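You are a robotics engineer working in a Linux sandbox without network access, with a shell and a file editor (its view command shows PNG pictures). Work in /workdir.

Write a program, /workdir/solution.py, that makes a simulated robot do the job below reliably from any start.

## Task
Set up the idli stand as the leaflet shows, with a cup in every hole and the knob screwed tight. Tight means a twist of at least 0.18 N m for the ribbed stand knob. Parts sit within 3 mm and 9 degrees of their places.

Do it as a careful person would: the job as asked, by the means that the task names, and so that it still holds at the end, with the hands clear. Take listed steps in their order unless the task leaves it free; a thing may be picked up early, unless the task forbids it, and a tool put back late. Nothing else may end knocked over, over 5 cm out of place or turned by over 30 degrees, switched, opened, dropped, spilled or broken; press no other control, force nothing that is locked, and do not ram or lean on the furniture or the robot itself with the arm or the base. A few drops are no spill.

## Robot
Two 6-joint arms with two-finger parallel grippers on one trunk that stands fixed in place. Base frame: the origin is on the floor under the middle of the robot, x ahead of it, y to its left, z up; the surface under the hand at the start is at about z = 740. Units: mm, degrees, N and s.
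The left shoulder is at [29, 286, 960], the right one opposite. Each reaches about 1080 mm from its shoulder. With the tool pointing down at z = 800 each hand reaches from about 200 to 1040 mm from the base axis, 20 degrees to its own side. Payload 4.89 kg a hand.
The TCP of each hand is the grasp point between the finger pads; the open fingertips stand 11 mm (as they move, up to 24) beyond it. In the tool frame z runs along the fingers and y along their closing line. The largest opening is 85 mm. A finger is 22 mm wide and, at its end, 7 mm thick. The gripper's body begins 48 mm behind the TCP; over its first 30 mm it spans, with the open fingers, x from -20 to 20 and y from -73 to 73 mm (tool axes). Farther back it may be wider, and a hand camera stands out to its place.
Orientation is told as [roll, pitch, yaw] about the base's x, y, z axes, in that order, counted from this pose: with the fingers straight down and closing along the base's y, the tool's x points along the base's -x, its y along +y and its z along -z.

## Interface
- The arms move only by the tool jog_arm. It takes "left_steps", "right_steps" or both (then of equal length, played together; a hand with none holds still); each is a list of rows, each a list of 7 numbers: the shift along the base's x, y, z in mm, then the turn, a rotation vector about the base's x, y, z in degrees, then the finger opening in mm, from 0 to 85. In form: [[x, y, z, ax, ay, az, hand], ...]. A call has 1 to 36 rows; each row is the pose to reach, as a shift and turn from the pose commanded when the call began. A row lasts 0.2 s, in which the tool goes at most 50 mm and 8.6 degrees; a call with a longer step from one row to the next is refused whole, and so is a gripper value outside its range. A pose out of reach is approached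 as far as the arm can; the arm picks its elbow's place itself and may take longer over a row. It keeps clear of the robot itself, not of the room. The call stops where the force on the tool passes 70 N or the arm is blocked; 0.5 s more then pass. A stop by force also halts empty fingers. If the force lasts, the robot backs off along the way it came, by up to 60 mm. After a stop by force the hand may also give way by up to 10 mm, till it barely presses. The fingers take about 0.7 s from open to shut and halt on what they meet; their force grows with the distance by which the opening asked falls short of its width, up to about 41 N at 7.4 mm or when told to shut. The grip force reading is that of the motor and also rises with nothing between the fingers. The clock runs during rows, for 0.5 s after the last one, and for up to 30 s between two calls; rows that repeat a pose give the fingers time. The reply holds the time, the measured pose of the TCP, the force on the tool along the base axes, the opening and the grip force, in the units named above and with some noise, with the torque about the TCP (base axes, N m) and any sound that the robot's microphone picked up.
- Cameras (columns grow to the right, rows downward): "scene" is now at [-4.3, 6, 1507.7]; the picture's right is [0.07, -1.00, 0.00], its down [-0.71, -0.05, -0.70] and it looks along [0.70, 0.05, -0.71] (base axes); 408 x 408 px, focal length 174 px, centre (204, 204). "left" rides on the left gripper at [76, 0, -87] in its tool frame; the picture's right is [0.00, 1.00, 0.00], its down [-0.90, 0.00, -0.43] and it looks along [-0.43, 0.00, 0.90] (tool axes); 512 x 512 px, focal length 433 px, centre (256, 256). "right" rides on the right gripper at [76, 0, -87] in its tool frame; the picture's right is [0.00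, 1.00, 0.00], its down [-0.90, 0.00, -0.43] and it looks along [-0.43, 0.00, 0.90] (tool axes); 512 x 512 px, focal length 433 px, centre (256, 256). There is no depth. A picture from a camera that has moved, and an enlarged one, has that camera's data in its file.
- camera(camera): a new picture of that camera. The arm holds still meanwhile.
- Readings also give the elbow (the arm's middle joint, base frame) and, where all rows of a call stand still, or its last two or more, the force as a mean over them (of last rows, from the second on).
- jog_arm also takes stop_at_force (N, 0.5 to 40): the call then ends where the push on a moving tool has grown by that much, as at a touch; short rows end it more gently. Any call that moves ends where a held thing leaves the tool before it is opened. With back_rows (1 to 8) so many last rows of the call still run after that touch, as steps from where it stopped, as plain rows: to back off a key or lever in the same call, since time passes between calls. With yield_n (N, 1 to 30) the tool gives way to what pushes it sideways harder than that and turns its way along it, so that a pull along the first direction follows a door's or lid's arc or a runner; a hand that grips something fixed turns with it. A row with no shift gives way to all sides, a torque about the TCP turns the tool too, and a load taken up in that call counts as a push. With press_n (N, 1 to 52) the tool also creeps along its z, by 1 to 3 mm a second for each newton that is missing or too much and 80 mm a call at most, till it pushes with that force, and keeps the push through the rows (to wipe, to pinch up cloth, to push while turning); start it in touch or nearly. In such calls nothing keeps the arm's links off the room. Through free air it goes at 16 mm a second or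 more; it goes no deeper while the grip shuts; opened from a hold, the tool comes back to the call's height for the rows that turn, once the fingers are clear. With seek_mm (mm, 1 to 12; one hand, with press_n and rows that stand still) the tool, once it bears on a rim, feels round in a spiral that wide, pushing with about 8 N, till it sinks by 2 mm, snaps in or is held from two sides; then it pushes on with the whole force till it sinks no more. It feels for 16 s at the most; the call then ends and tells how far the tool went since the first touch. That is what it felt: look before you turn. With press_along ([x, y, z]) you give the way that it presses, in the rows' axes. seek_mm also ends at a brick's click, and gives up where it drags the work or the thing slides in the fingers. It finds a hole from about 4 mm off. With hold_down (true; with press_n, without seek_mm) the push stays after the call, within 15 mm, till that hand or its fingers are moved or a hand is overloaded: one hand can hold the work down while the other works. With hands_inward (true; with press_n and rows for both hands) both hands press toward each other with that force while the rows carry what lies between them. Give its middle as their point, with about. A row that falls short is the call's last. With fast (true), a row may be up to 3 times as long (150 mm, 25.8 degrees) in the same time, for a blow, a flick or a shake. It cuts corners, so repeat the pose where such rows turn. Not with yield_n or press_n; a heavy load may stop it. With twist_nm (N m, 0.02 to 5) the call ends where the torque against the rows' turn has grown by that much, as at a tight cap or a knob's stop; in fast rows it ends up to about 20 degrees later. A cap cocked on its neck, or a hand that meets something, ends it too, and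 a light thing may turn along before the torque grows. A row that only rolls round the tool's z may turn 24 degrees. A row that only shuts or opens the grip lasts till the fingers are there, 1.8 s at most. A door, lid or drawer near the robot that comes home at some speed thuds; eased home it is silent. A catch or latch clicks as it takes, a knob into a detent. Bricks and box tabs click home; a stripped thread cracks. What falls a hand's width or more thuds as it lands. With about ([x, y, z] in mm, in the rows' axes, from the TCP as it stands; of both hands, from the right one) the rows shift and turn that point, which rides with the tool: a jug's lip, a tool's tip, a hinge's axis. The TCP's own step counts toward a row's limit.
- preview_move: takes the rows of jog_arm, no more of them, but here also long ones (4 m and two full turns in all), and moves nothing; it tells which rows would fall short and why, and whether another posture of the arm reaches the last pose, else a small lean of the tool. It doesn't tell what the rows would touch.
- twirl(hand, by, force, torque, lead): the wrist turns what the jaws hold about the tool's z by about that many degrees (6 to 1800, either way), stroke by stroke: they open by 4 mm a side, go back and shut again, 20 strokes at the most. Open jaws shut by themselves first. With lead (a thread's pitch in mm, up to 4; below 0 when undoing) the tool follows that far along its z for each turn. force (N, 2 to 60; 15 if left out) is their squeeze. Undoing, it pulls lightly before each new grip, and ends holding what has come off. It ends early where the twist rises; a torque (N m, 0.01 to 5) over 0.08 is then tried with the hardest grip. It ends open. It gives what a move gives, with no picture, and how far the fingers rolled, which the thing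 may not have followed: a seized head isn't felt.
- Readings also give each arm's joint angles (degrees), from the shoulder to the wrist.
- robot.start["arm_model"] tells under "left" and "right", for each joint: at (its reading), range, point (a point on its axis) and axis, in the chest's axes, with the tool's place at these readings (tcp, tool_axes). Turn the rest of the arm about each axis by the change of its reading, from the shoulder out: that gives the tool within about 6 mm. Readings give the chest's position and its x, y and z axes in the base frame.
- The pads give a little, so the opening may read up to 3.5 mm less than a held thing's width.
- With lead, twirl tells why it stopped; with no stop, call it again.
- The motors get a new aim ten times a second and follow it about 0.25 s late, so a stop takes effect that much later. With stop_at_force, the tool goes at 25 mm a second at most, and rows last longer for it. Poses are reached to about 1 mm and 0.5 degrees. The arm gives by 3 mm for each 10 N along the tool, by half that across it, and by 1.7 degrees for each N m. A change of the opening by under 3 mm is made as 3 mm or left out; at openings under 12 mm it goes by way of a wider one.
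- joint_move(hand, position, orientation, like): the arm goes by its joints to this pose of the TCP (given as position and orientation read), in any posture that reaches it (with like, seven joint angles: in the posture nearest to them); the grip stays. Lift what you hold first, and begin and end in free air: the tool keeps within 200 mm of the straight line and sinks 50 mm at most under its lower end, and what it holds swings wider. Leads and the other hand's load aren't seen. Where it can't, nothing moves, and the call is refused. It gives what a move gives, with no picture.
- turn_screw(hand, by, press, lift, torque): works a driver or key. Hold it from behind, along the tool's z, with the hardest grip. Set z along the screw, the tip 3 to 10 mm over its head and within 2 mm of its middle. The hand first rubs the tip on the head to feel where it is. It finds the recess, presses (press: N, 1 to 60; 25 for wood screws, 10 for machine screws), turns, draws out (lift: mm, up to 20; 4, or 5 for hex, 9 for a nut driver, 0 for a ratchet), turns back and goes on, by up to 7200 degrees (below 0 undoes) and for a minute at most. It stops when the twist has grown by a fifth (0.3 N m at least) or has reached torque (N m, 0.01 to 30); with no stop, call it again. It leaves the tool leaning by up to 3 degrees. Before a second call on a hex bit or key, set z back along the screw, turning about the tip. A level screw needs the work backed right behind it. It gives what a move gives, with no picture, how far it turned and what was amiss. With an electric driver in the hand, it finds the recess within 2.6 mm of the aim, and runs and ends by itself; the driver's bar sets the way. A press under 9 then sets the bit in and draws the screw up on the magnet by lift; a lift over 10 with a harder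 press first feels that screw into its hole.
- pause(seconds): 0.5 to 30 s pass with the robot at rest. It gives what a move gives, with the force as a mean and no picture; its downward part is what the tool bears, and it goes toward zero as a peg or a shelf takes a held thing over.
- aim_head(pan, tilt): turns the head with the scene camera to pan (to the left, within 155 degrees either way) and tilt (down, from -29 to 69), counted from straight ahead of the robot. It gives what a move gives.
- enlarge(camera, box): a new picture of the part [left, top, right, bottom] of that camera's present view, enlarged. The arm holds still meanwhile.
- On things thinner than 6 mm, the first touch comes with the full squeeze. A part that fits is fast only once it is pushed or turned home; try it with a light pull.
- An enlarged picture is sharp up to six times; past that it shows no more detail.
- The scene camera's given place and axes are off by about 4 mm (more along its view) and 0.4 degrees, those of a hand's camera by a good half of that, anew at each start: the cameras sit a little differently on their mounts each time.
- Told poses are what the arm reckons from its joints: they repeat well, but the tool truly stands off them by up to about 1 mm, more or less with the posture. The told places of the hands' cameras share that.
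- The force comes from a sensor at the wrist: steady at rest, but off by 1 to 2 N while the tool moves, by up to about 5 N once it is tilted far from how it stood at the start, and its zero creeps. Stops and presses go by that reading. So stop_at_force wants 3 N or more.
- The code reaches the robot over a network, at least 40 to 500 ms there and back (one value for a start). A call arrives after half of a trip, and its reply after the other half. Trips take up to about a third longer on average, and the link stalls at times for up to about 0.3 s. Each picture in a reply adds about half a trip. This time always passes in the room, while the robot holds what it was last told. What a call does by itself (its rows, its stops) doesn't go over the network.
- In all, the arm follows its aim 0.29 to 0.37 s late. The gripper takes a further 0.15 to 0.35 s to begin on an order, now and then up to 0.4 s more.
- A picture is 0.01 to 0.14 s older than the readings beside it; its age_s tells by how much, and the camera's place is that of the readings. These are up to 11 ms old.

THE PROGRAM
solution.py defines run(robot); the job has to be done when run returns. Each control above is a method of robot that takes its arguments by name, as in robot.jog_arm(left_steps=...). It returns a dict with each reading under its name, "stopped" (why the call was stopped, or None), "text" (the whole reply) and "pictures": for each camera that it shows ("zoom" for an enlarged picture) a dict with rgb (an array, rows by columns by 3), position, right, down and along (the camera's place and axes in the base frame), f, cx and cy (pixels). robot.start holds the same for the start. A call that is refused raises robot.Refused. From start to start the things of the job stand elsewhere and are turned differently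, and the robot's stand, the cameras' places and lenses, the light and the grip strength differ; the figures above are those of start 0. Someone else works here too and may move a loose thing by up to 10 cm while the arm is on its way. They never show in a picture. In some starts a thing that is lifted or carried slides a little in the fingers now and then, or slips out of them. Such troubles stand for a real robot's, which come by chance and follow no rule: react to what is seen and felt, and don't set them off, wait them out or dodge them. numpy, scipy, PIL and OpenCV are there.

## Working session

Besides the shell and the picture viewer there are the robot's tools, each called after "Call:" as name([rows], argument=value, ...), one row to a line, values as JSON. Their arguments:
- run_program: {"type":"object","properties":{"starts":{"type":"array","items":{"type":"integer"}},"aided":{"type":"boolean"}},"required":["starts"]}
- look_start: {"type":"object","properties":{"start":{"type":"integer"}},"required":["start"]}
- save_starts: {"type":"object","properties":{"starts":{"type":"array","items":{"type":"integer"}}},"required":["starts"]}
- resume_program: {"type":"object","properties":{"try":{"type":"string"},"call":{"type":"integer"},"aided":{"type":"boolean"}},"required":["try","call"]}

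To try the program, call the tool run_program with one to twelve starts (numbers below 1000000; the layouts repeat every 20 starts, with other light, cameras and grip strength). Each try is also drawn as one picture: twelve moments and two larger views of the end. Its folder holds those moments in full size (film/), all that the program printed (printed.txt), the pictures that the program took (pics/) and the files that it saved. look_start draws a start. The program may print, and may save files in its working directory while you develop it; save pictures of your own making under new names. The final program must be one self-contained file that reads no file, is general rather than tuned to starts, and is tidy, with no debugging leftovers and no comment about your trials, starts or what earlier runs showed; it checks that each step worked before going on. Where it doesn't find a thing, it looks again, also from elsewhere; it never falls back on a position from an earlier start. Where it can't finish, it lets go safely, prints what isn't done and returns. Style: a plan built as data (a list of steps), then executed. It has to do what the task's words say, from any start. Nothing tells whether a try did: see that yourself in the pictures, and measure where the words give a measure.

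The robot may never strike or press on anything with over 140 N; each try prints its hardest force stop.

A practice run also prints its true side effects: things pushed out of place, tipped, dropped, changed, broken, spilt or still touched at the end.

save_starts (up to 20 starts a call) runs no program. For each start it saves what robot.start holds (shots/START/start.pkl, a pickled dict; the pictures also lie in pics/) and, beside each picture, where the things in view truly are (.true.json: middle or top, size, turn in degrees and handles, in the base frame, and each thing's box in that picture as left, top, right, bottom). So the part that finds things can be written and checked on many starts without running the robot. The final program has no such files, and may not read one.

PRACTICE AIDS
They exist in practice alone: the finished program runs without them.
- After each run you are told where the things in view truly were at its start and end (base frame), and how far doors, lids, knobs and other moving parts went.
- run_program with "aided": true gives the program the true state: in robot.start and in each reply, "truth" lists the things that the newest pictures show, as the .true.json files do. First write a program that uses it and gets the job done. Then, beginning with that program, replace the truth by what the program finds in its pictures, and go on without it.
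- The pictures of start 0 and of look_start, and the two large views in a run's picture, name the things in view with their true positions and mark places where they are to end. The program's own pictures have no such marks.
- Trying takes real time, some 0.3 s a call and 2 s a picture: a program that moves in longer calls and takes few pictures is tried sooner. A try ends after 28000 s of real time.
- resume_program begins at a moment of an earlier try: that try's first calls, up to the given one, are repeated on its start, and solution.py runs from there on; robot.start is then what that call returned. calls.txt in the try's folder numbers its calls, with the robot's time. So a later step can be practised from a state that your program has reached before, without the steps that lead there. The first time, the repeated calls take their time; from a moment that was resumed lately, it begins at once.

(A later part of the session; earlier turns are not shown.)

Call:
run_program(starts=[113,108,103,115,100,102,111,114,118,106,109,117])

```text
start 113: the program ran to its end; ended at 1517 s after 557 calls; force stops 0; side effects: none; picture: runs/030_start113/film.png
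truly, at the start (base frame, mm): idli stand foot middle [681.0, 169.0, 821.0], turned -98.0 degrees; black spacer middle [785.0, 572.0, 756.0], turned -168.0 degrees; four-hole steamer plate middle [621.0, 535.0, 755.0], turned -90.0 degrees; idli cup middle [602.0, 2.0, 757.0], turned -90.0 degrees; idli cup middle [602.0, -84.0, 757.0], turned -90.0 degrees; idli cup middle [602.0, -170.0, 757.0], turned -90.0 degrees; idli cup middle [602.0, -256.0, 757.0], turned -90.0 degrees; black spacer middle [939.0, 388.0, 752.0], turned 92.0 degrees; four-hole steamer plate middle [621.0, 351.0, 755.0], turned -90.0 degrees; idli cup middle [688.0, 2.0, 757.0], turned -90.0 degrees; idli cup middle [688.0, -84.0, 757.0], turned -90.0 degrees; idli cup middle [688.0, -170.0, 757.0], turned -90.0 degrees; idli cup middle [688.0, -256.0, 757.0], turned -90.0 degrees; black spacer middle [808.0, 469.0, 756.0], turned -111.0 degrees; four-hole steamer plate middle [805.0, 351.0, 755.0], turned -90.0 degrees; idli cup middle [797.0, 16.0, 757.0], turned 160.0 degrees
truly, at the end (base frame, mm): idli stand foot middle [681.0, 169.0, 821.0], turned -98.0 degrees; black spacer middle [682.0, 170.0, 764.0], turned 161.0 degrees; four-hole steamer plate middle [681.0, 169.0, 833.0], turned -98.0 degrees; idli cup middle [710.0, 133.0, 874.0], turned -168.0 degrees; idli cup middle [645.0, 141.0, 874.0], turned -66.0 degrees; idli cup middle [718.0, 198.0, 874.0], turned -67.0 degrees; black spacer middle [681.0, 170.0, 856.0], turned 104.0 degrees; four-hole steamer plate middle [681.0, 169.0, 787.0], turned -93.0 degrees; idli cup middle [652.0, 206.0, 874.0], turned -106.0 degrees; idli cup middle [654.0, 207.0, 828.0], turned 41.0 degrees; idli cup middle [646.0, 139.0, 782.0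], turned -53.0 degrees; black spacer middle [681.0, 169.0, 810.0], turned -130.0 degrees; four-hole steamer plate middle [681.0, 170.0, 879.0], turned -97.0 degrees; idli cup middle [643.0, 142.0, 828.0], turned 172.0 degrees; idli cup middle [650.0, 205.0, 782.0], turned 164.0 degrees; ribbed stand knob middle [681.0, 169.0, 906.0], turned 161.0 degrees
set cup 2 into plate 1: something is in the cup's way
The knob holds a twist of 0.30 N m.
The idli stand is set up.

start 108: the program ran to its end; ended at 1329 s after 537 calls; force stops 0; side effects: none; picture: runs/030_start108/film.png
truly, at the start (base frame, mm): idli stand foot middle [827.0, 61.0, 821.0], turned 129.0 degrees; black spacer middle [799.0, 426.0, 756.0], turned -110.0 degrees; four-hole steamer plate middle [671.0, 435.0, 755.0], turned -90.0 degrees; idli cup middle [646.0, -100.0, 757.0], turned -93.0 degrees; idli cup middle [642.0, -186.0, 757.0], turned -93.0 degrees; idli cup middle [637.0, -272.0, 757.0], turned -93.0 degrees; idli cup middle [633.0, -358.0, 757.0], turned -93.0 degrees; black spacer middle [844.0, 360.0, 756.0], turned 9.0 degrees; four-hole steamer plate middle [671.0, 251.0, 755.0], turned -90.0 degrees; idli cup middle [732.0, -105.0, 757.0], turned -93.0 degrees; idli cup middle [727.0, -191.0, 757.0], turned -93.0 degrees; idli cup middle [706.0, -284.0, 757.0], turned -94.0 degrees; idli cup middle [718.0, -362.0, 757.0], turned -93.0 degrees; four-hole steamer plate middle [855.0, 251.0, 755.0], turned -90.0 degrees; idli cup middle [816.0, -88.0, 757.0], turned 7.0 degrees; idli cup middle [813.0, -195.0, 757.0], turned -93.0 degrees
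truly, at the end (base frame, mm): idli stand foot middle [827.0, 61.0, 821.0], turned 128.0 degrees; black spacer middle [827.0, 61.0, 764.0], turned -132.0 degrees; four-hole steamer plate middle [827.0, 61.0, 787.0], turned -142.0 degrees; idli cup middle [832.0, 106.0, 828.0], turned 44.0 degrees; idli cup middle [873.0, 56.0, 874.0], turned -73.0 degrees; black spacer middle [827.0, 61.0, 810.0], turned -16.0 degrees; four-hole steamer plate middle [827.0, 61.0, 833.0], turned -142.0 degrees; idli cup middle [823.0, 14.0, 874.0], turned -13.0 degrees; idli cup middle [831.0, 108.0, 874.0], turned 4.0 degrees; four-hole steamer plate middle [827.0, 60.0, 879.0], turned -141.0 degrees; idli cup middle [779.0, 65.0, 874.0], turned 37.0 degrees; idli cup middle [781.0, 67.0, 828.0], turned -99.0 degrees; idli cup middle [781.0, 67.0, 782.0], turned -92.0 degrees; ribbed stand knob middle [827.0, 61.0, 906.0], turned -59.0 degrees
set cup 4 into plate 1: the fingers did not close on the cup
The knob holds a twist of 0.34 N m.
The idli stand is set up.

start 103: the program ran to its end; ended at 1371 s after 521 calls; force stops 0; side effects: none; picture: runs/030_start103/film.png
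truly, at the start (base frame, mm): idli stand foot middle [828.0, 52.0, 821.0], turned -107.0 degrees; black spacer middle [808.0, 468.0, 756.0], turned -90.0 degrees; four-hole steamer plate middle [671.0, 435.0, 755.0], turned -90.0 degrees; idli cup middle [663.0, -100.0, 757.0], turned -92.0 degrees; idli cup middle [661.0, -186.0, 757.0], turned -92.0 degrees; idli cup middle [659.0, -272.0, 757.0], turned -92.0 degrees; idli cup middle [656.0, -358.0, 757.0], turned -92.0 degrees; four-hole steamer plate middle [671.0, 251.0, 755.0], turned -90.0 degrees; idli cup middle [749.0, -102.0, 757.0], turned -92.0 degrees; idli cup middle [848.0, -192.0, 757.0], turned -153.0 degrees; idli cup middle [745.0, -274.0, 757.0], turned -92.0 degrees; idli cup middle [742.0, -360.0, 757.0], turned -92.0 degrees; black spacer middle [878.0, 374.0, 756.0], turned 37.0 degrees; four-hole steamer plate middle [855.0, 251.0, 755.0], turned -90.0 degrees; idli cup middle [835.0, -104.0, 757.0], turned -92.0 degrees; idli cup middle [955.0, -205.0, 753.0], turned 106.0 degrees
truly, at the end (base frame, mm): idli stand foot middle [828.0, 52.0, 821.0], turned -107.0 degrees; black spacer middle [828.0, 53.0, 764.0], turned -103.0 degrees; four-hole steamer plate middle [828.0, 52.0, 787.0], turned -108.0 degrees; idli cup middle [869.0, 74.0, 874.0], turned -58.0 degrees; four-hole steamer plate middle [828.0, 52.0, 833.0], turned -108.0 degrees; idli cup middle [786.0, 31.0, 828.0], turned -142.0 degrees; idli cup middle [806.0, 94.0, 874.0], turned -129.0 degrees; idli cup middle [807.0, 94.0, 828.0], turned -89.0 degrees; black spacer middle [828.0, 52.0, 856.0], turned 10.0 degrees; four-hole steamer plate middle [828.0, 52.0, 879.0], turned -107.0 degrees; idli cup middle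 [786.0, 31.0, 874.0], turned -78.0 degrees; idli cup middle [850.0, 11.0, 874.0], turned 159.0 degrees; ribbed stand knob middle [828.0, 52.0, 906.0], turned -132.0 degrees
slide spacer 1 down the rod: the spacer has slipped out of the left hand
The knob holds a twist of 0.30 N m.
The idli stand is set up.

start 115: the program ran to its end; ended at 1473 s after 540 calls; force stops 0; side effects: none; picture: runs/030_start115/film.png
truly, at the start (base frame, mm): idli stand foot middle [834.0, 95.0, 821.0], turned 165.0 degrees; four-hole steamer plate middle [660.0, 487.0, 755.0], turned -92.0 degrees; idli cup middle [652.0, -48.0, 757.0], turned -90.0 degrees; idli cup middle [652.0, -134.0, 757.0], turned -90.0 degrees; idli cup middle [652.0, -220.0, 757.0], turned -90.0 degrees; idli cup middle [652.0, -306.0, 757.0], turned -90.0 degrees; four-hole steamer plate middle [653.0, 303.0, 755.0], turned -92.0 degrees; idli cup middle [738.0, -48.0, 757.0], turned -90.0 degrees; idli cup middle [738.0, -134.0, 757.0], turned -90.0 degrees; idli cup middle [817.0, -148.0, 757.0], turned 77.0 degrees; idli cup middle [738.0, -306.0, 757.0], turned -90.0 degrees; four-hole steamer plate middle [837.0, 296.0, 755.0], turned -92.0 degrees; idli cup middle [824.0, -48.0, 757.0], turned -90.0 degrees; idli cup middle [931.0, -194.0, 753.0], turned 7.0 degrees; idli cup middle [824.0, -220.0, 757.0], turned -90.0 degrees; idli cup middle [905.0, -318.0, 753.0], turned -106.0 degrees
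truly, at the end (base frame, mm): idli stand foot middle [834.0, 95.0, 821.0], turned 164.0 degrees; four-hole steamer plate middle [834.0, 95.0, 833.0], turned -106.0 degrees; idli cup middle [875.0, 117.0, 782.0], turned -54.0 degrees; idli cup middle [856.0, 55.0, 874.0], turned -107.0 degrees; idli cup middle [811.0, 136.0, 874.0], turned -97.0 degrees; four-hole steamer plate middle [834.0, 96.0, 787.0], turned -107.0 degrees; idli cup middle [857.0, 55.0, 828.0], turned -114.0 degrees; idli cup middle [875.0, 118.0, 874.0], turned 90.0 degrees; idli cup middle [793.0, 72.0, 828.0], turned -60.0 degrees; four-hole steamer plate middle [834.0, 96.0, 879.0], turned -106.0 degrees; idli cup middle [793.0, 74.0, 874.0], turned -87.0 degrees; idli cup middle [793.0, 74.0, 782.0], turned 20.0 degrees; idli cup middle [811.0, 137.0, 828.0], turned -136.0 degrees; idli cup middle [811.0, 137.0, 782.0], turned -112.0 degrees; ribbed stand knob middle [834.0, 95.0, 906.0], turned -37.0 degrees
set cup 3 into plate 3: the cup has slipped out of the right hand
The knob holds a twist of 0.33 N m.
The idli stand is set up.

start 100: the program ran to its end; ended at 1307 s after 515 calls; force stops 0; side effects: none; picture: runs/030_start100/film.png
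truly, at the start (base frame, mm): idli stand foot middle [735.0, 50.0, 821.0], turned -12.0 degrees; black spacer middle [810.0, 405.0, 756.0], turned 90.0 degrees; four-hole steamer plate middle [618.0, 440.0, 755.0], turned -90.0 degrees; idli cup middle [577.0, -111.0, 757.0], turned -86.0 degrees; idli cup middle [583.0, -197.0, 757.0], turned -86.0 degrees; idli cup middle [589.0, -282.0, 757.0], turned -86.0 degrees; idli cup middle [594.0, -368.0, 757.0], turned -86.0 degrees; four-hole steamer plate middle [618.0, 256.0, 755.0], turned -90.0 degrees; idli cup middle [663.0, -105.0, 757.0], turned -86.0 degrees; idli cup middle [669.0, -191.0, 757.0], turned -86.0 degrees; idli cup middle [863.0, -192.0, 753.0], turned -153.0 degrees; idli cup middle [680.0, -363.0, 757.0], turned -86.0 degrees; black spacer middle [956.0, 305.0, 752.0], turned 63.0 degrees; four-hole steamer plate middle [802.0, 256.0, 755.0], turned -90.0 degrees; idli cup middle [855.0, -82.0, 753.0], turned 56.0 degrees; idli cup middle [679.0, -287.0, 757.0], turned 43.0 degrees
truly, at the end (base frame, mm): idli stand foot middle [736.0, 50.0, 821.0], turned -13.0 degrees; black spacer middle [736.0, 50.0, 810.0], turned 57.0 degrees; four-hole steamer plate middle [735.0, 51.0, 787.0], turned -101.0 degrees; idli cup middle [762.0, 12.0, 874.0], turned -167.0 degrees; idli cup middle [710.0, 89.0, 874.0], turned 31.0 degrees; four-hole steamer plate middle [736.0, 51.0, 833.0], turned -102.0 degrees; idli cup middle [697.0, 24.0, 874.0], turned -76.0 degrees; idli cup middle [775.0, 77.0, 874.0], turned -69.0 degrees; idli cup middle [709.0, 89.0, 782.0], turned -165.0 degrees; idli cup middle [696.0, 24.0, 782.0], turned -3.0 degrees; black spacer middle [736.0, 51.0, 856.0], turned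 91.0 degrees; four-hole steamer plate middle [736.0, 51.0, 879.0], turned -101.0 degrees; idli cup middle [696.0, 26.0, 828.0], turned 83.0 degrees; idli cup middle [710.0, 90.0, 828.0], turned 164.0 degrees; ribbed stand knob middle [736.0, 50.0, 906.0], turned 33.0 degrees
The knob holds a twist of 0.30 N m.
The idli stand is set up.

start 102: the program ran to its end; ended at 1501 s after 563 calls; force stops 0; side effects: none; picture: runs/030_start102/film.png
truly, at the start (base frame, mm): idli stand foot middle [697.0, 223.0, 821.0], turned -83.0 degrees; four-hole steamer plate middle [621.0, 585.0, 755.0], turned -90.0 degrees; idli cup middle [593.0, 56.0, 757.0], turned -86.0 degrees; idli cup middle [599.0, -29.0, 757.0], turned -86.0 degrees; idli cup middle [605.0, -115.0, 757.0], turned -86.0 degrees; idli cup middle [610.0, -201.0, 757.0], turned -86.0 degrees; black spacer middle [921.0, 511.0, 752.0], turned -151.0 degrees; four-hole steamer plate middle [621.0, 401.0, 755.0], turned -90.0 degrees; idli cup middle [679.0, 62.0, 757.0], turned -86.0 degrees; idli cup middle [720.0, -31.0, 757.0], turned -28.0 degrees; idli cup middle [690.0, -110.0, 757.0], turned -86.0 degrees; idli cup middle [696.0, -195.0, 757.0], turned -86.0 degrees; black spacer middle [836.0, 591.0, 756.0], turned -55.0 degrees; four-hole steamer plate middle [812.0, 392.0, 755.0], turned -6.0 degrees; idli cup middle [759.0, 77.0, 757.0], turned -53.0 degrees; idli cup middle [853.0, -119.0, 755.0], turned 150.0 degrees
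truly, at the end (base frame, mm): idli stand foot middle [697.0, 223.0, 821.0], turned -84.0 degrees; four-hole steamer plate middle [697.0, 222.0, 833.0], turned -83.0 degrees; idli cup middle [726.0, 259.0, 874.0], turned -60.0 degrees; black spacer middle [697.0, 223.0, 856.0], turned -145.0 degrees; four-hole steamer plate middle [697.0, 223.0, 787.0], turned -84.0 degrees; idli cup middle [668.0, 186.0, 874.0], turned 8.0 degrees; idli cup middle [661.0, 251.0, 874.0], turned -107.0 degrees; idli cup middle [668.0, 185.0, 828.0], turned -43.0 degrees; black spacer middle [697.0, 223.0, 810.0], turned -80.0 degrees; four-hole steamer plate middle [697.0, 223.0, 879.0], turned 7.0 degrees; idli cup middle [734.0, 194.0, 874.0], turned -67.0 degrees; idli cup middle [660.0, 252.0, 828.0], turned -80.0 degrees; idli cup middle [668.0, 187.0, 782.0], turned -44.0 degrees; ribbed stand knob middle [697.0, 223.0, 906.0], turned 152.0 degrees; tier tray middle [713.0, 493.0, 747.0], turned -90.0 degrees
slide plate 3 down the rod: the plate is not where it was seen
set cup 2 into plate 3: the cup has slipped out of the right hand
The knob holds a twist of 0.31 N m.
The idli stand is set up.

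start 111: the program ran to its end; ended at 1370 s after 523 calls; force stops 0; side effects: none; picture: runs/030_start111/film.png
truly, at the start (base frame, mm): idli stand foot middle [667.0, 200.0, 821.0], turned -91.0 degrees; four-hole steamer plate middle [564.0, 594.0, 755.0], turned -93.0 degrees; idli cup middle [535.0, 63.0, 757.0], turned -93.0 degrees; idli cup middle [530.0, -22.0, 757.0], turned -93.0 degrees; idli cup middle [525.0, -108.0, 757.0], turned -93.0 degrees; idli cup middle [519.0, -194.0, 757.0], turned -93.0 degrees; black spacer middle [718.0, 526.0, 756.0], turned -175.0 degrees; four-hole steamer plate middle [554.0, 411.0, 755.0], turned -93.0 degrees; idli cup middle [621.0, 58.0, 757.0], turned -93.0 degrees; idli cup middle [616.0, -28.0, 757.0], turned -93.0 degrees; idli cup middle [861.0, -139.0, 753.0], turned -104.0 degrees; idli cup middle [605.0, -199.0, 757.0], turned -93.0 degrees; four-hole steamer plate middle [737.0, 400.0, 755.0], turned -93.0 degrees; idli cup middle [805.0, 74.0, 753.0], turned 12.0 degrees; idli cup middle [716.0, 23.0, 757.0], turned 176.0 degrees; idli cup middle [696.0, -119.0, 757.0], turned -93.0 degrees
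truly, at the end (base frame, mm): idli stand foot middle [668.0, 200.0, 821.0], turned -91.0 degrees; four-hole steamer plate middle [668.0, 201.0, 833.0], turned -91.0 degrees; idli cup middle [634.0, 168.0, 874.0], turned -63.0 degrees; black spacer middle [668.0, 200.0, 764.0], turned 155.0 degrees; four-hole steamer plate middle [668.0, 200.0, 787.0], turned 178.0 degrees; idli cup middle [701.0, 168.0, 874.0], turned -155.0 degrees; idli cup middle [635.0, 234.0, 874.0], turned -104.0 degrees; idli cup middle [635.0, 235.0, 828.0], turned -94.0 degrees; four-hole steamer plate middle [668.0, 201.0, 879.0], turned -90.0 degrees; idli cup middle [634.0, 168.0, 828.0], turned 33.0 degrees; idli cup middle [701.0, 234.0, 874.0], turned -164.0 degrees; idli cup middle [633.0, 169.0, 782.0], turned -56.0 degrees; ribbed stand knob middle [668.0, 200.0, 906.0], turned 124.0 degrees; tier tray middle [651.0, 497.0, 747.0], turned -93.0 degrees
The knob holds a twist of 0.31 N m.
The idli stand is set up.

start 114: the program ran to its end; ended at 1521 s after 563 calls; force stops 0; side effects: none; picture: runs/030_start114/film.png
truly, at the start (base frame, mm): idli stand foot middle [697.0, 79.0, 821.0], turned -92.0 degrees; black spacer middle [902.0, 350.0, 752.0], turned 155.0 degrees; four-hole steamer plate middle [571.0, 435.0, 755.0], turned -90.0 degrees; idli cup middle [547.0, -79.0, 757.0], turned -92.0 degrees; idli cup middle [543.0, -165.0, 757.0], turned -92.0 degrees; idli cup middle [540.0, -251.0, 757.0], turned -92.0 degrees; idli cup middle [537.0, -337.0, 757.0], turned -92.0 degrees; black spacer middle [816.0, 356.0, 756.0], turned 122.0 degrees; four-hole steamer plate middle [571.0, 251.0, 755.0], turned -90.0 degrees; idli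 cup middle [633.0, -83.0, 757.0], turned -92.0 degrees; idli cup middle [682.0, -175.0, 757.0], turned -55.0 degrees; idli cup middle [626.0, -255.0, 757.0], turned -92.0 degrees; idli cup middle [623.0, -340.0, 757.0], turned -92.0 degrees; black spacer middle [902.0, 427.0, 752.0], turned 100.0 degrees; four-hole steamer plate middle [755.0, 251.0, 755.0], turned -90.0 degrees; idli cup middle [719.0, -86.0, 757.0], turned -92.0 degrees
truly, at the end (base frame, mm): idli stand foot middle [697.0, 80.0, 821.0], turned -93.0 degrees; black spacer middle [698.0, 80.0, 856.0], turned 170.0 degrees; four-hole steamer plate middle [698.0, 80.0, 787.0], turned 177.0 degrees; idli cup middle [729.0, 46.0, 874.0], turned -156.0 degrees; idli cup middle [663.0, 50.0, 874.0], turned 135.0 degrees; idli cup middle [732.0, 112.0, 874.0], turned -66.0 degrees; black spacer middle [697.0, 80.0, 764.0], turned 80.0 degrees; four-hole steamer plate middle [697.0, 80.0, 833.0], turned -93.0 degrees; idli cup middle [666.0, 115.0, 874.0], turned 34.0 degrees; idli cup middle [663.0, 49.0, 828.0], turned -18.0 degrees; idli cup middle [666.0, 115.0, 828.0], turned 45.0 degrees; black spacer middle [698.0, 80.0, 810.0], turned 57.0 degrees; four-hole steamer plate middle [697.0, 80.0, 879.0], turned -93.0 degrees; ribbed stand knob middle [697.0, 80.0, 906.0], turned -18.0 degrees; tier tray middle [663.0, 343.0, 747.0], turned -90.0 degrees
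set cup 2 into plate 1: the cup has slipped out of the right hand
set cup 2 into plate 3: the fingers did not close on the cup
The knob holds a twist of 0.30 N m.
The idli stand is set up.

start 118: the program ran to its end; ended at 1279 s after 517 calls; force stops 0; side effects: none; picture: runs/030_start118/film.png
truly, at the start (base frame, mm): idli stand foot middle [674.0, 106.0, 821.0], turned -154.0 degrees; black spacer middle [925.0, 374.0, 752.0], turned 43.0 degrees; four-hole steamer plate middle [571.0, 485.0, 755.0], turned -90.0 degrees; idli cup middle [552.0, -48.0, 757.0], turned -90.0 degrees; idli cup middle [552.0, -134.0, 757.0], turned -90.0 degrees; idli cup middle [552.0, -220.0, 757.0], turned -90.0 degrees; idli cup middle [552.0, -306.0, 757.0], turned -90.0 degrees; black spacer middle [797.0, 413.0, 756.0], turned 4.0 degrees; four-hole steamer plate middle [571.0, 301.0, 755.0], turned -90.0 degrees; idli cup middle [638.0, -48.0, 757.0], turned -90.0 degrees; idli cup middle [690.0, -143.0, 757.0], turned 36.0 degrees; idli cup middle [638.0, -220.0, 757.0], turned -90.0 degrees; idli cup middle [638.0, -306.0, 757.0], turned -90.0 degrees; black spacer middle [722.0, 407.0, 756.0], turned -124.0 degrees; four-hole steamer plate middle [755.0, 301.0, 755.0], turned -90.0 degrees; idli cup middle [728.0, -32.0, 757.0], turned -104.0 degrees
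truly, at the end (base frame, mm): idli stand foot middle [674.0, 106.0, 821.0], turned -154.0 degrees; black spacer middle [675.0, 107.0, 856.0], turned 66.0 degrees; four-hole steamer plate middle [675.0, 107.0, 787.0], turned -154.0 degrees; idli cup middle [718.0, 91.0, 874.0], turned -124.0 degrees; idli cup middle [659.0, 64.0, 874.0], turned 155.0 degrees; idli cup middle [690.0, 151.0, 874.0], turned -45.0 degrees; idli cup middle [691.0, 151.0, 828.0], turned -35.0 degrees; black spacer middle [674.0, 107.0, 810.0], turned -21.0 degrees; four-hole steamer plate middle [674.0, 107.0, 833.0], turned -65.0 degrees; idli cup middle [631.0, 123.0, 874.0], turned 55.0 degrees; idli cup middle [658.0, 63.0, 828.0], turned -70.0 degrees; idli cup middle [631.0, 123.0, 828.0], turned -65.0 degrees; black spacer middle [675.0, 106.0, 764.0], turned -147.0 degrees; four-hole steamer plate middle [675.0, 107.0, 879.0], turned -65.0 degrees; idli cup middle [631.0, 122.0, 782.0], turned 34.0 degrees; ribbed stand knob middle [674.0, 106.0, 906.0], turned 1.0 degrees
The knob holds a twist of 0.31 N m.
The idli stand is set up.

start 106: the program ran to its end; ended at 1560 s after 526 calls; force stops 0; side effects: none; picture: runs/030_start106/film.png
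truly, at the start (base frame, mm): idli stand foot middle [804.0, 172.0, 821.0], turned 76.0 degrees; four-hole steamer plate middle [671.0, 535.0, 755.0], turned -90.0 degrees; idli cup middle [642.0, 27.0, 757.0], turned -94.0 degrees; idli cup middle [635.0, -59.0, 757.0], turned -94.0 degrees; idli cup middle [628.0, -145.0, 757.0], turned -94.0 degrees; idli cup middle [622.0, -230.0, 757.0], turned -94.0 degrees; black spacer middle [810.0, 531.0, 756.0], turned -168.0 degrees; four-hole steamer plate middle [671.0, 351.0, 755.0], turned -90.0 degrees; idli cup middle [727.0, 20.0, 757.0], turned -94.0 degrees; idli cup middle [800.0, -71.0, 757.0], turned -19.0 degrees; idli cup middle [965.0, -186.0, 753.0], turned -20.0 degrees; idli cup middle [708.0, -237.0, 757.0], turned -94.0 degrees; four-hole steamer plate middle [855.0, 351.0, 755.0], turned -90.0 degrees; idli cup middle [813.0, 14.0, 757.0], turned -94.0 degrees; idli cup middle [908.0, -68.0, 753.0], turned -70.0 degrees; idli cup middle [708.0, -164.0, 757.0], turned 100.0 degrees
truly, at the end (base frame, mm): idli stand foot middle [804.0, 172.0, 821.0], turned 76.0 degrees; four-hole steamer plate middle [804.0, 172.0, 833.0], turned -104.0 degrees; idli cup middle [845.0, 196.0, 782.0], turned -70.0 degrees; idli cup middle [829.0, 133.0, 874.0], turned -110.0 degrees; black spacer middle [805.0, 172.0, 764.0], turned 158.0 degrees; four-hole steamer plate middle [804.0, 172.0, 787.0], turned -105.0 degrees; idli cup middle [828.0, 133.0, 828.0], turned -129.0 degrees; idli cup middle [845.0, 197.0, 874.0], turned -12.0 degrees; idli cup middle [764.0, 149.0, 828.0], turned -98.0 degrees; four-hole steamer plate middle [805.0, 172.0, 879.0], turned -104.0 degrees; idli cup middle [765.0,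 149.0, 874.0], turned -78.0 degrees; idli cup middle [780.0, 213.0, 828.0], turned -83.0 degrees; idli cup middle [781.0, 212.0, 874.0], turned 87.0 degrees; idli cup middle [764.0, 149.0, 782.0], turned -69.0 degrees; ribbed stand knob middle [804.0, 172.0, 906.0], turned -10.0 degrees
The knob holds a twist of 0.31 N m.
The idli stand is set up.

start 109: the program ran to its end; ended at 1424 s after 513 calls; force stops 0; side effects: none; picture: runs/030_start109/film.png
truly, at the start (base frame, mm): idli stand foot middle [799.0, 70.0, 821.0], turned -89.0 degrees; black spacer middle [804.0, 464.0, 756.0], turned -89.0 degrees; four-hole steamer plate middle [667.0, 429.0, 755.0], turned -89.0 degrees; idli cup middle [652.0, -98.0, 757.0], turned -90.0 degrees; idli cup middle [652.0, -184.0, 757.0], turned -90.0 degrees; idli cup middle [652.0, -270.0, 757.0], turned -90.0 degrees; idli cup middle [652.0, -356.0, 757.0], turned -90.0 degrees; black spacer middle [815.0, 410.0, 756.0], turned -123.0 degrees; four-hole steamer plate middle [669.0, 245.0, 755.0], turned -89.0 degrees; idli cup middle [738.0, -98.0, 757.0], turned -90.0 degrees; idli cup middle [738.0, -184.0, 757.0], turned -90.0 degrees; idli cup middle [814.0, -258.0, 757.0], turned -42.0 degrees; idli cup middle [738.0, -356.0, 757.0], turned -90.0 degrees; black spacer middle [970.0, 336.0, 752.0], turned 10.0 degrees; four-hole steamer plate middle [853.0, 247.0, 755.0], turned -89.0 degrees; idli cup middle [916.0, -303.0, 753.0], turned 13.0 degrees
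truly, at the end (base frame, mm): idli stand foot middle [799.0, 70.0, 821.0], turned -89.0 degrees; black spacer middle [798.0, 70.0, 764.0], turned -98.0 degrees; four-hole steamer plate middle [798.0, 70.0, 787.0], turned -89.0 degrees; idli cup middle [832.0, 37.0, 874.0], turned -100.0 degrees; idli cup middle [766.0, 38.0, 874.0], turned -30.0 degrees; black spacer middle [798.0, 70.0, 810.0], turned -152.0 degrees; four-hole steamer plate middle [799.0, 70.0, 833.0], turned -89.0 degrees; idli cup middle [831.0, 103.0, 874.0], turned -12.0 degrees; idli cup middle [765.0, 37.0, 828.0], turned -30.0 degrees; black spacer middle [799.0, 70.0, 856.0], turned -8.0 degrees; four-hole steamer plate middle [799.0, 70.0, 879.0], turned -90.0 degrees; idli cup middle [765.0, 103.0, 782.0], turned 24.0 degrees; idli cup middle [766.0, 103.0, 874.0], turned -169.0 degrees; idli cup middle [765.0, 103.0, 828.0], turned -91.0 degrees; idli cup middle [765.0, 37.0, 782.0], turned 59.0 degrees; ribbed stand knob middle [799.0, 70.0, 906.0], turned 157.0 degrees
The knob holds a twist of 0.31 N m.
The idli stand is set up.

start 117: the program ran to its end; ended at 1236 s after 518 calls; force stops 0; side effects: none; picture: runs/030_start117/film.png
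truly, at the start (base frame, mm): idli stand foot middle [718.0, 58.0, 821.0], turned -7.0 degrees; four-hole steamer plate middle [621.0, 435.0, 755.0], turned -90.0 degrees; idli cup middle [601.0, -99.0, 757.0], turned -90.0 degrees; idli cup middle [601.0, -185.0, 757.0], turned -90.0 degrees; idli cup middle [601.0, -271.0, 757.0], turned -90.0 degrees; idli cup middle [601.0, -357.0, 757.0], turned -90.0 degrees; four-hole steamer plate middle [621.0, 251.0, 755.0], turned -90.0 degrees; idli cup middle [687.0, -99.0, 757.0], turned -90.0 degrees; idli cup middle [865.0, -287.0, 753.0], turned 138.0 degrees; idli cup middle [687.0, -271.0, 757.0], turned -90.0 degrees; idli cup middle [687.0, -357.0, 757.0], turned -90.0 degrees; four-hole steamer plate middle [805.0, 251.0, 755.0], turned -90.0 degrees; idli cup middle [794.0, -106.0, 757.0], turned -139.0 degrees; idli cup middle [686.0, -196.0, 757.0], turned 123.0 degrees; idli cup middle [773.0, -271.0, 757.0], turned -90.0 degrees; idli cup middle [773.0, -357.0, 757.0], turned -90.0 degrees
truly, at the end (base frame, mm): idli stand foot middle [718.0, 58.0, 821.0], turned -7.0 degrees; four-hole steamer plate middle [718.0, 59.0, 787.0], turned -97.0 degrees; idli cup middle [748.0, 22.0, 874.0], turned -156.0 degrees; idli cup middle [682.0, 29.0, 874.0], turned 133.0 degrees; idli cup middle [754.0, 88.0, 874.0], turned -66.0 degrees; four-hole steamer plate middle [718.0, 58.0, 833.0], turned -96.0 degrees; idli cup middle [688.0, 94.0, 874.0], turned 24.0 degrees; idli cup middle [689.0, 94.0, 828.0], turned 24.0 degrees; idli cup middle [681.0, 30.0, 782.0], turned -46.0 degrees; four-hole steamer plate middle [718.0, 58.0, 879.0], turned -96.0 degrees; idli cup middle [681.0, 29.0, 828.0], turned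 -115.0 degrees; ribbed stand knob middle [718.0, 58.0, 906.0], turned 73.0 degrees
The knob holds a twist of 0.32 N m.
The idli stand is set up.
```

```bash
cd /workdir && diff solution.py dev/final_solution.py.txt && echo same; ls runs/030_start113 | head -20; ls runs/030_start113/film; ls runs/030_start113/pics | tail -6; for s in 113 108 103 115 100 102 111 114 118 106 109 117; do echo == $s; cat runs/030_start$s/printed.txt; done; head -5 runs/030_start113/calls.txt
```

```text
same
calls.txt
film
film.png
pics
printed.txt
solution.py
00_0s.png
01_39s.png
02_99s.png
03_153s.png
04_248s.png
05_350s.png
06_510s.png
07_702s.png
08_879s.png
09_1032s.png
10_1275s.png
11_1517s.png
588_zoom.json
588_zoom.png
596_zoom.json
596_zoom.png
615_zoom.json
615_zoom.png
== 113
set cup 2 into plate 1: something is in the cup's way
The knob holds a twist of 0.30 N m.
The idli stand is set up.
== 108
set cup 4 into plate 1: the fingers did not close on the cup
The knob holds a twist of 0.34 N m.
The idli stand is set up.
== 103
slide spacer 1 down the rod: the spacer has slipped out of the left hand
The knob holds a twist of 0.30 N m.
The idli stand is set up.
== 115
set cup 3 into plate 3: the cup has slipped out of the right hand
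The knob holds a twist of 0.33 N m.
The idli stand is set up.
== 100
The knob holds a twist of 0.30 N m.
The idli stand is set up.
== 102
slide plate 3 down the rod: the plate is not where it was seen
set cup 2 into plate 3: the cup has slipped out of the right hand
The knob holds a twist of 0.31 N m.
The idli stand is set up.
== 111
The knob holds a twist of 0.31 N m.
The idli stand is set up.
== 114
set cup 2 into plate 1: the cup has slipped out of the right hand
set cup 2 into plate 3: the fingers did not close on the cup
The knob holds a twist of 0.30 N m.
The idli stand is set up.
== 118
The knob holds a twist of 0.31 N m.
The idli stand is set up.
== 106
The knob holds a twist of 0.31 N m.
The idli stand is set up.
== 109
The knob holds a twist of 0.31 N m.
The idli stand is set up.
== 117
The knob holds a twist of 0.32 N m.
The idli stand is set up.
1 1.2 s jog_arm
2 4.0 s jog_arm
3 5.3 s jog_arm
4 8.3 s jog_arm
5 9.7 s aim_head
```

View /workdir/runs/030_start113/film.png

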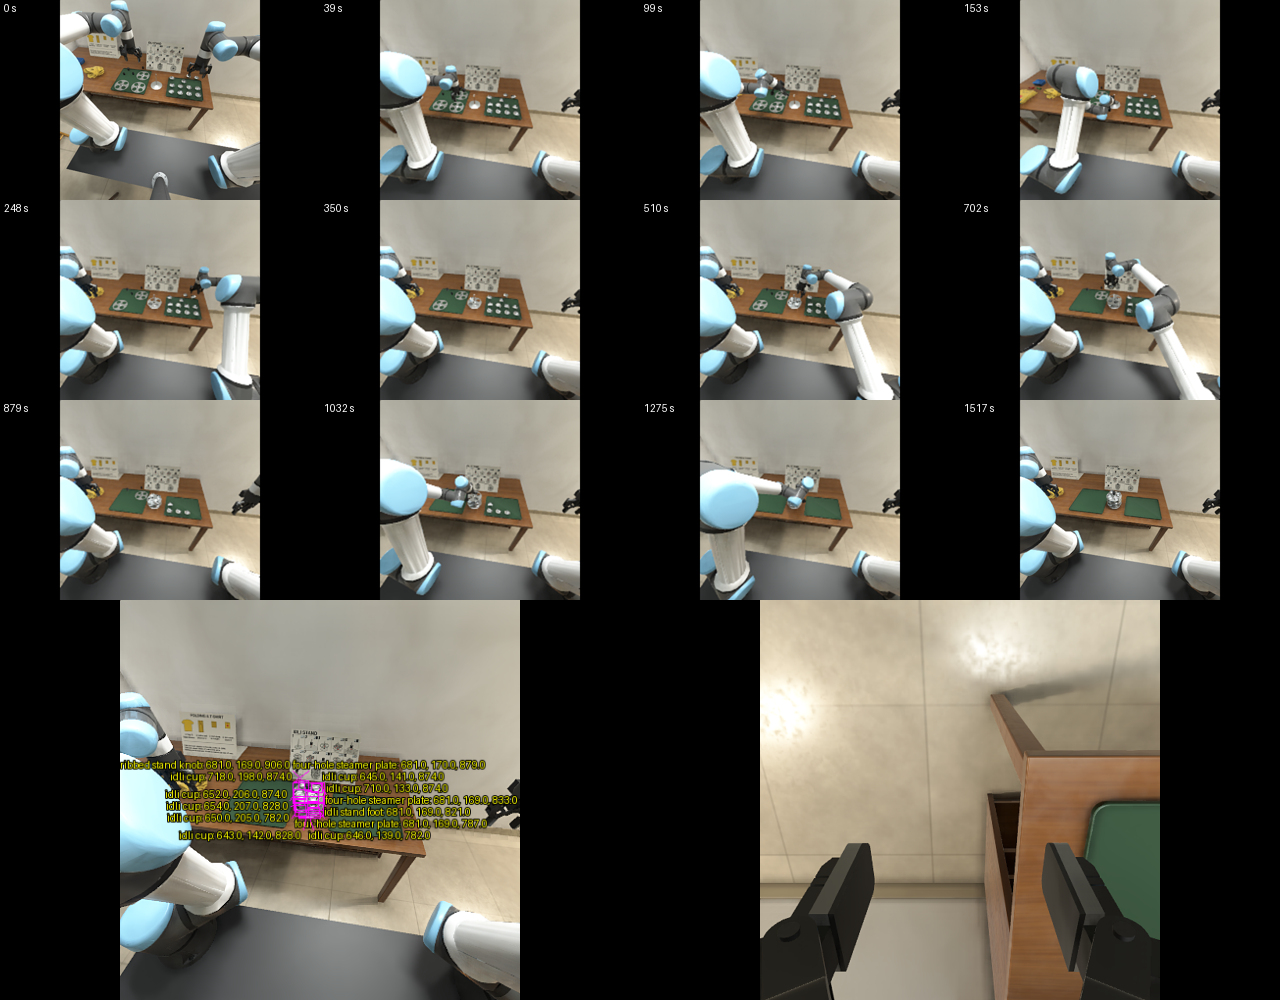

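```bash
cd /workdir && mkdir -p dev/views && python3 - <<'E'
from PIL import Image, ImageDraw
import glob
S=[113,108,103,115,100,102,111,114,118,106,109,117]
sheet=Image.new('RGB',(4*380,3*380))
ends=Image.new('RGB',(4*380,3*240))
for i,s in enumerate(S):
    p=sorted(glob.glob(f'runs/030_start{s}/pics/*_zoom.png'))[-1]
    im=Image.open(p).convert('RGB').resize((380,380)); ImageDraw.Draw(im).text((5,5),str(s),fill=(255,255,0))
    sheet.paste(im,((i%4)*380,(i//4)*380))
    p=sorted(glob.glob(f'runs/030_start{s}/film/*.png'))[-1]
    im=Image.open(p).convert('RGB'); w,h=im.size
    im=im.crop((int(.15*w),int(.3*h),int(.91*w),int(.78*h))).resize((380,240),Image.LANCZOS); ImageDraw.Draw(im).text((5,5),str(s),fill=(255,255,0))
    ends.paste(im,((i%4)*380,(i//4)*240))
sheet.save('dev/views/final_tops.png'); ends.save('dev/views/final_ends.png')
a=[Image.open(p).convert('RGB') for p in (sorted(glob.glob('runs/030_start113/film/*.png'))[k] for k in (0,1,-1))]
w,h=a[0].size
out=Image.new('RGB',(3*520,400))
for i,im in enumerate(a): out.paste(im.crop((int(.2*w),int(.3*h),int(.85*w),int(.8*h))).resize((520,400),Image.LANCZOS),(i*520,0))
out.save('dev/views/final_drawer.png')
E
ls runs/030_start113/pics | grep png | head -40 | tr '\n' ' '
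```

```text
000_left.png 000_right.png 000_scene.png 007_scene.png 008_zoom.png 009_zoom.png 010_zoom.png 015_zoom.png 019_zoom.png 023_zoom.png 026_zoom.png 030_zoom.png 033_zoom.png 036_zoom.png 039_zoom.png 046_zoom.png 051_zoom.png 055_zoom.png 058_zoom.png 062_zoom.png 071_zoom.png 072_zoom.png 084_zoom.png 089_zoom.png 093_zoom.png 096_zoom.png 101_zoom.png 109_zoom.png 110_zoom.png 125_zoom.png 130_zoom.png 132_zoom.png 140_zoom.png 141_zoom.png 150_zoom.png 154_zoom.png 162_zoom.png 163_zoom.png 177_scene.png 178_zoom.png 
```

View /workdir/dev/views/final_tops.png

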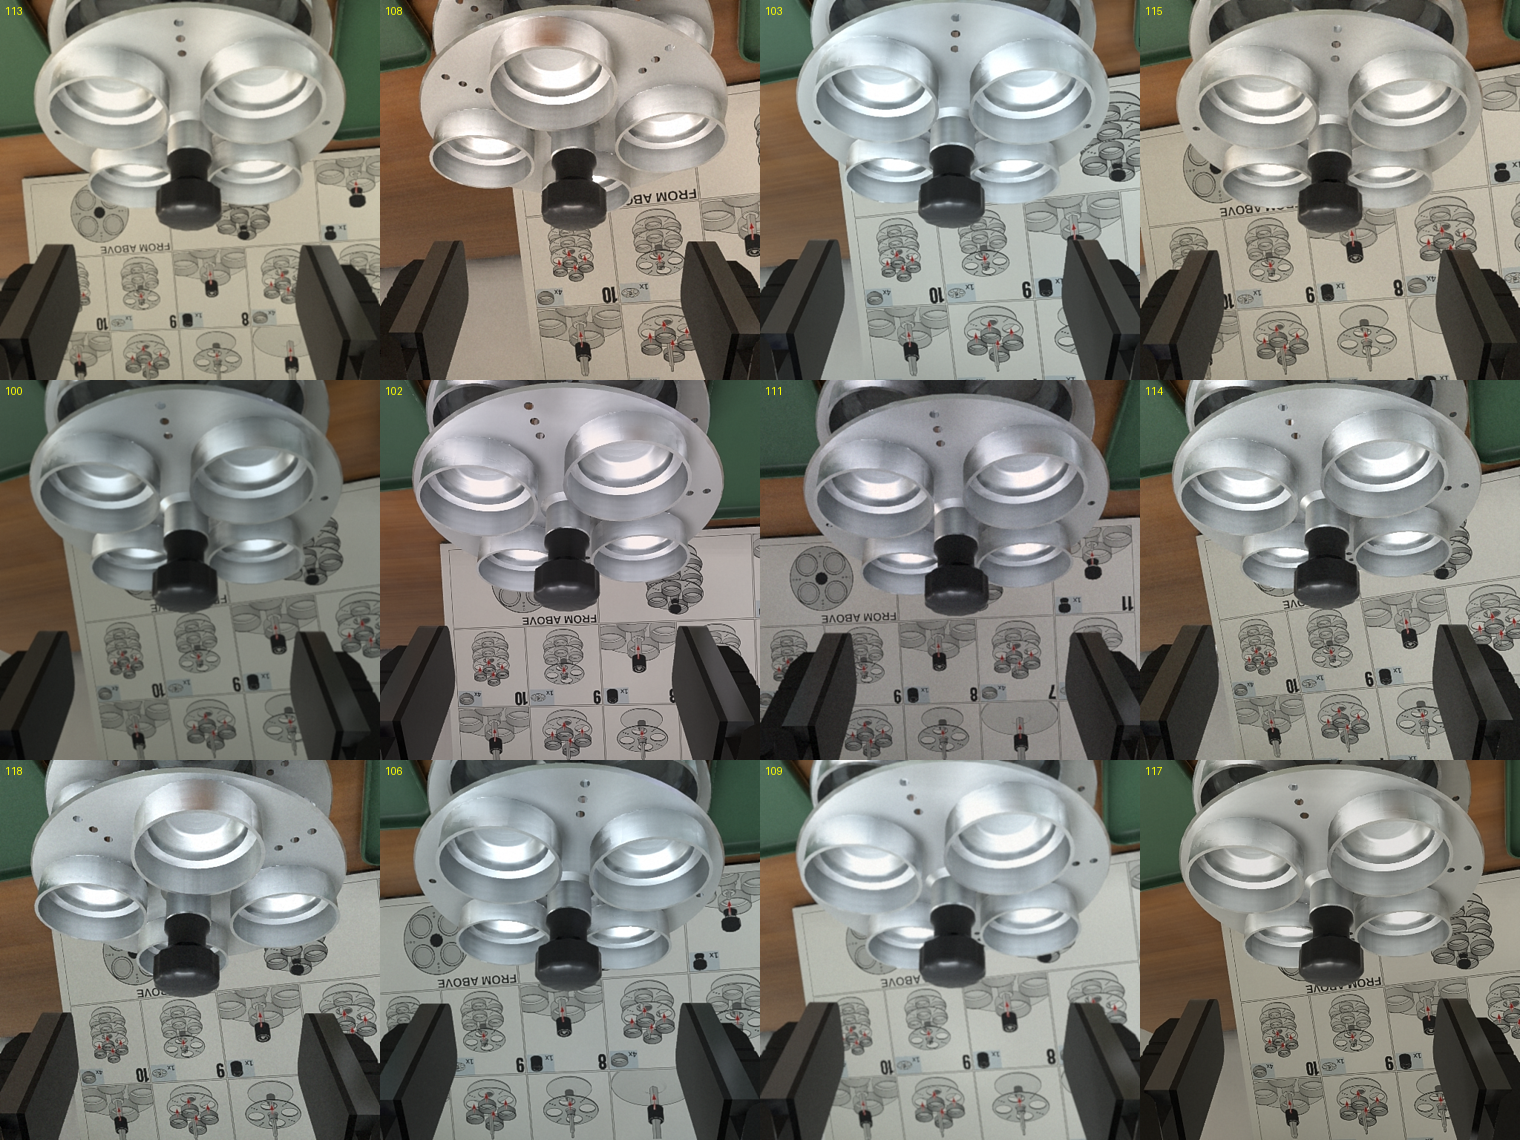

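View /workdir/dev/views/final_ends.png

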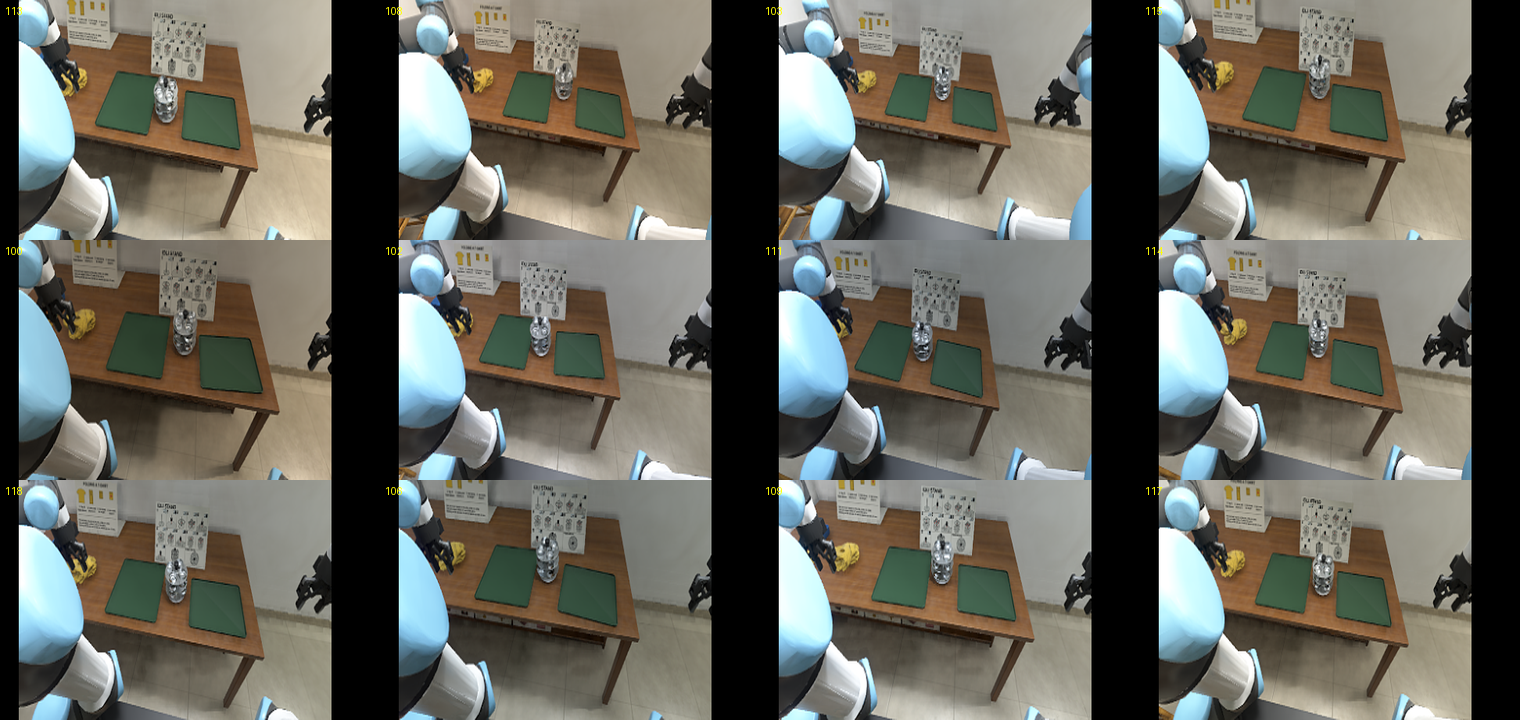

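View /workdir/dev/views/final_drawer.png

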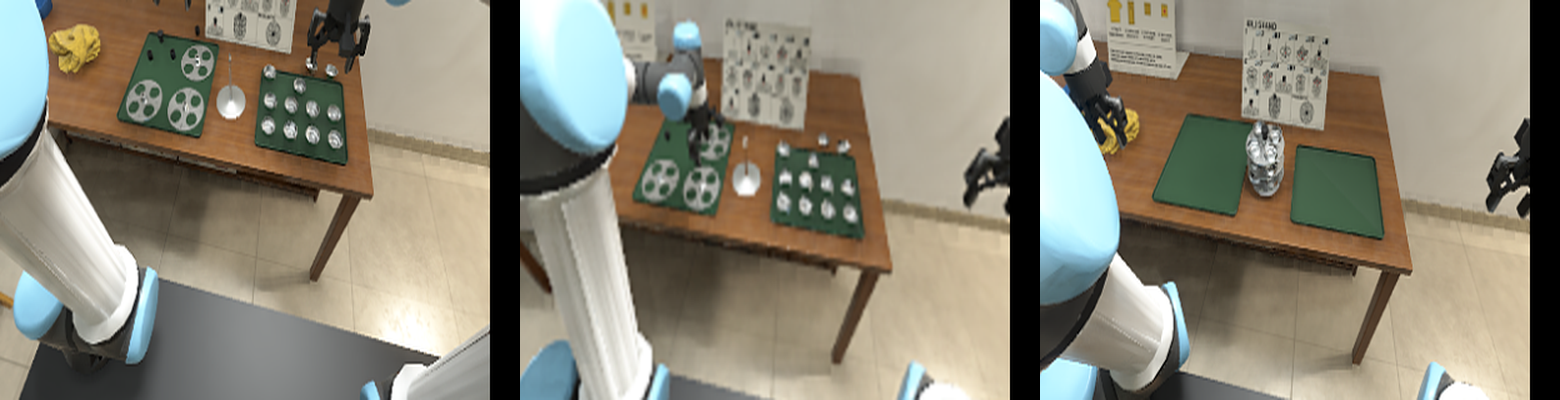

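```bash
cd /workdir && ls runs/030_start113/pics | grep png | sed -n 36,56p | tr '\n' ' '; python3 - <<'E'
from PIL import Image, ImageDraw
import glob,os
ps=[p for p in sorted(glob.glob('runs/030_start113/pics/*_zoom.png')) if 150<=int(os.path.basename(p)[:3])<=235][:12]
sheet=Image.new('RGB',(4*380,3*380))
for i,p in enumerate(ps):
    im=Image.open(p).convert('RGB').resize((380,380)); ImageDraw.Draw(im).text((5,5),os.path.basename(p),fill=(255,255,0))
    sheet.paste(im,((i%4)*380,(i//4)*380))
sheet.save('dev/views/final_113.png')
E
```

```text
154_zoom.png 162_zoom.png 163_zoom.png 177_scene.png 178_zoom.png 179_zoom.png 180_zoom.png 184_zoom.png 189_zoom.png 197_zoom.png 198_zoom.png 207_zoom.png 211_zoom.png 218_zoom.png 219_zoom.png 228_zoom.png 231_zoom.png 240_zoom.png 241_zoom.png 249_zoom.png 256_zoom.png 
```

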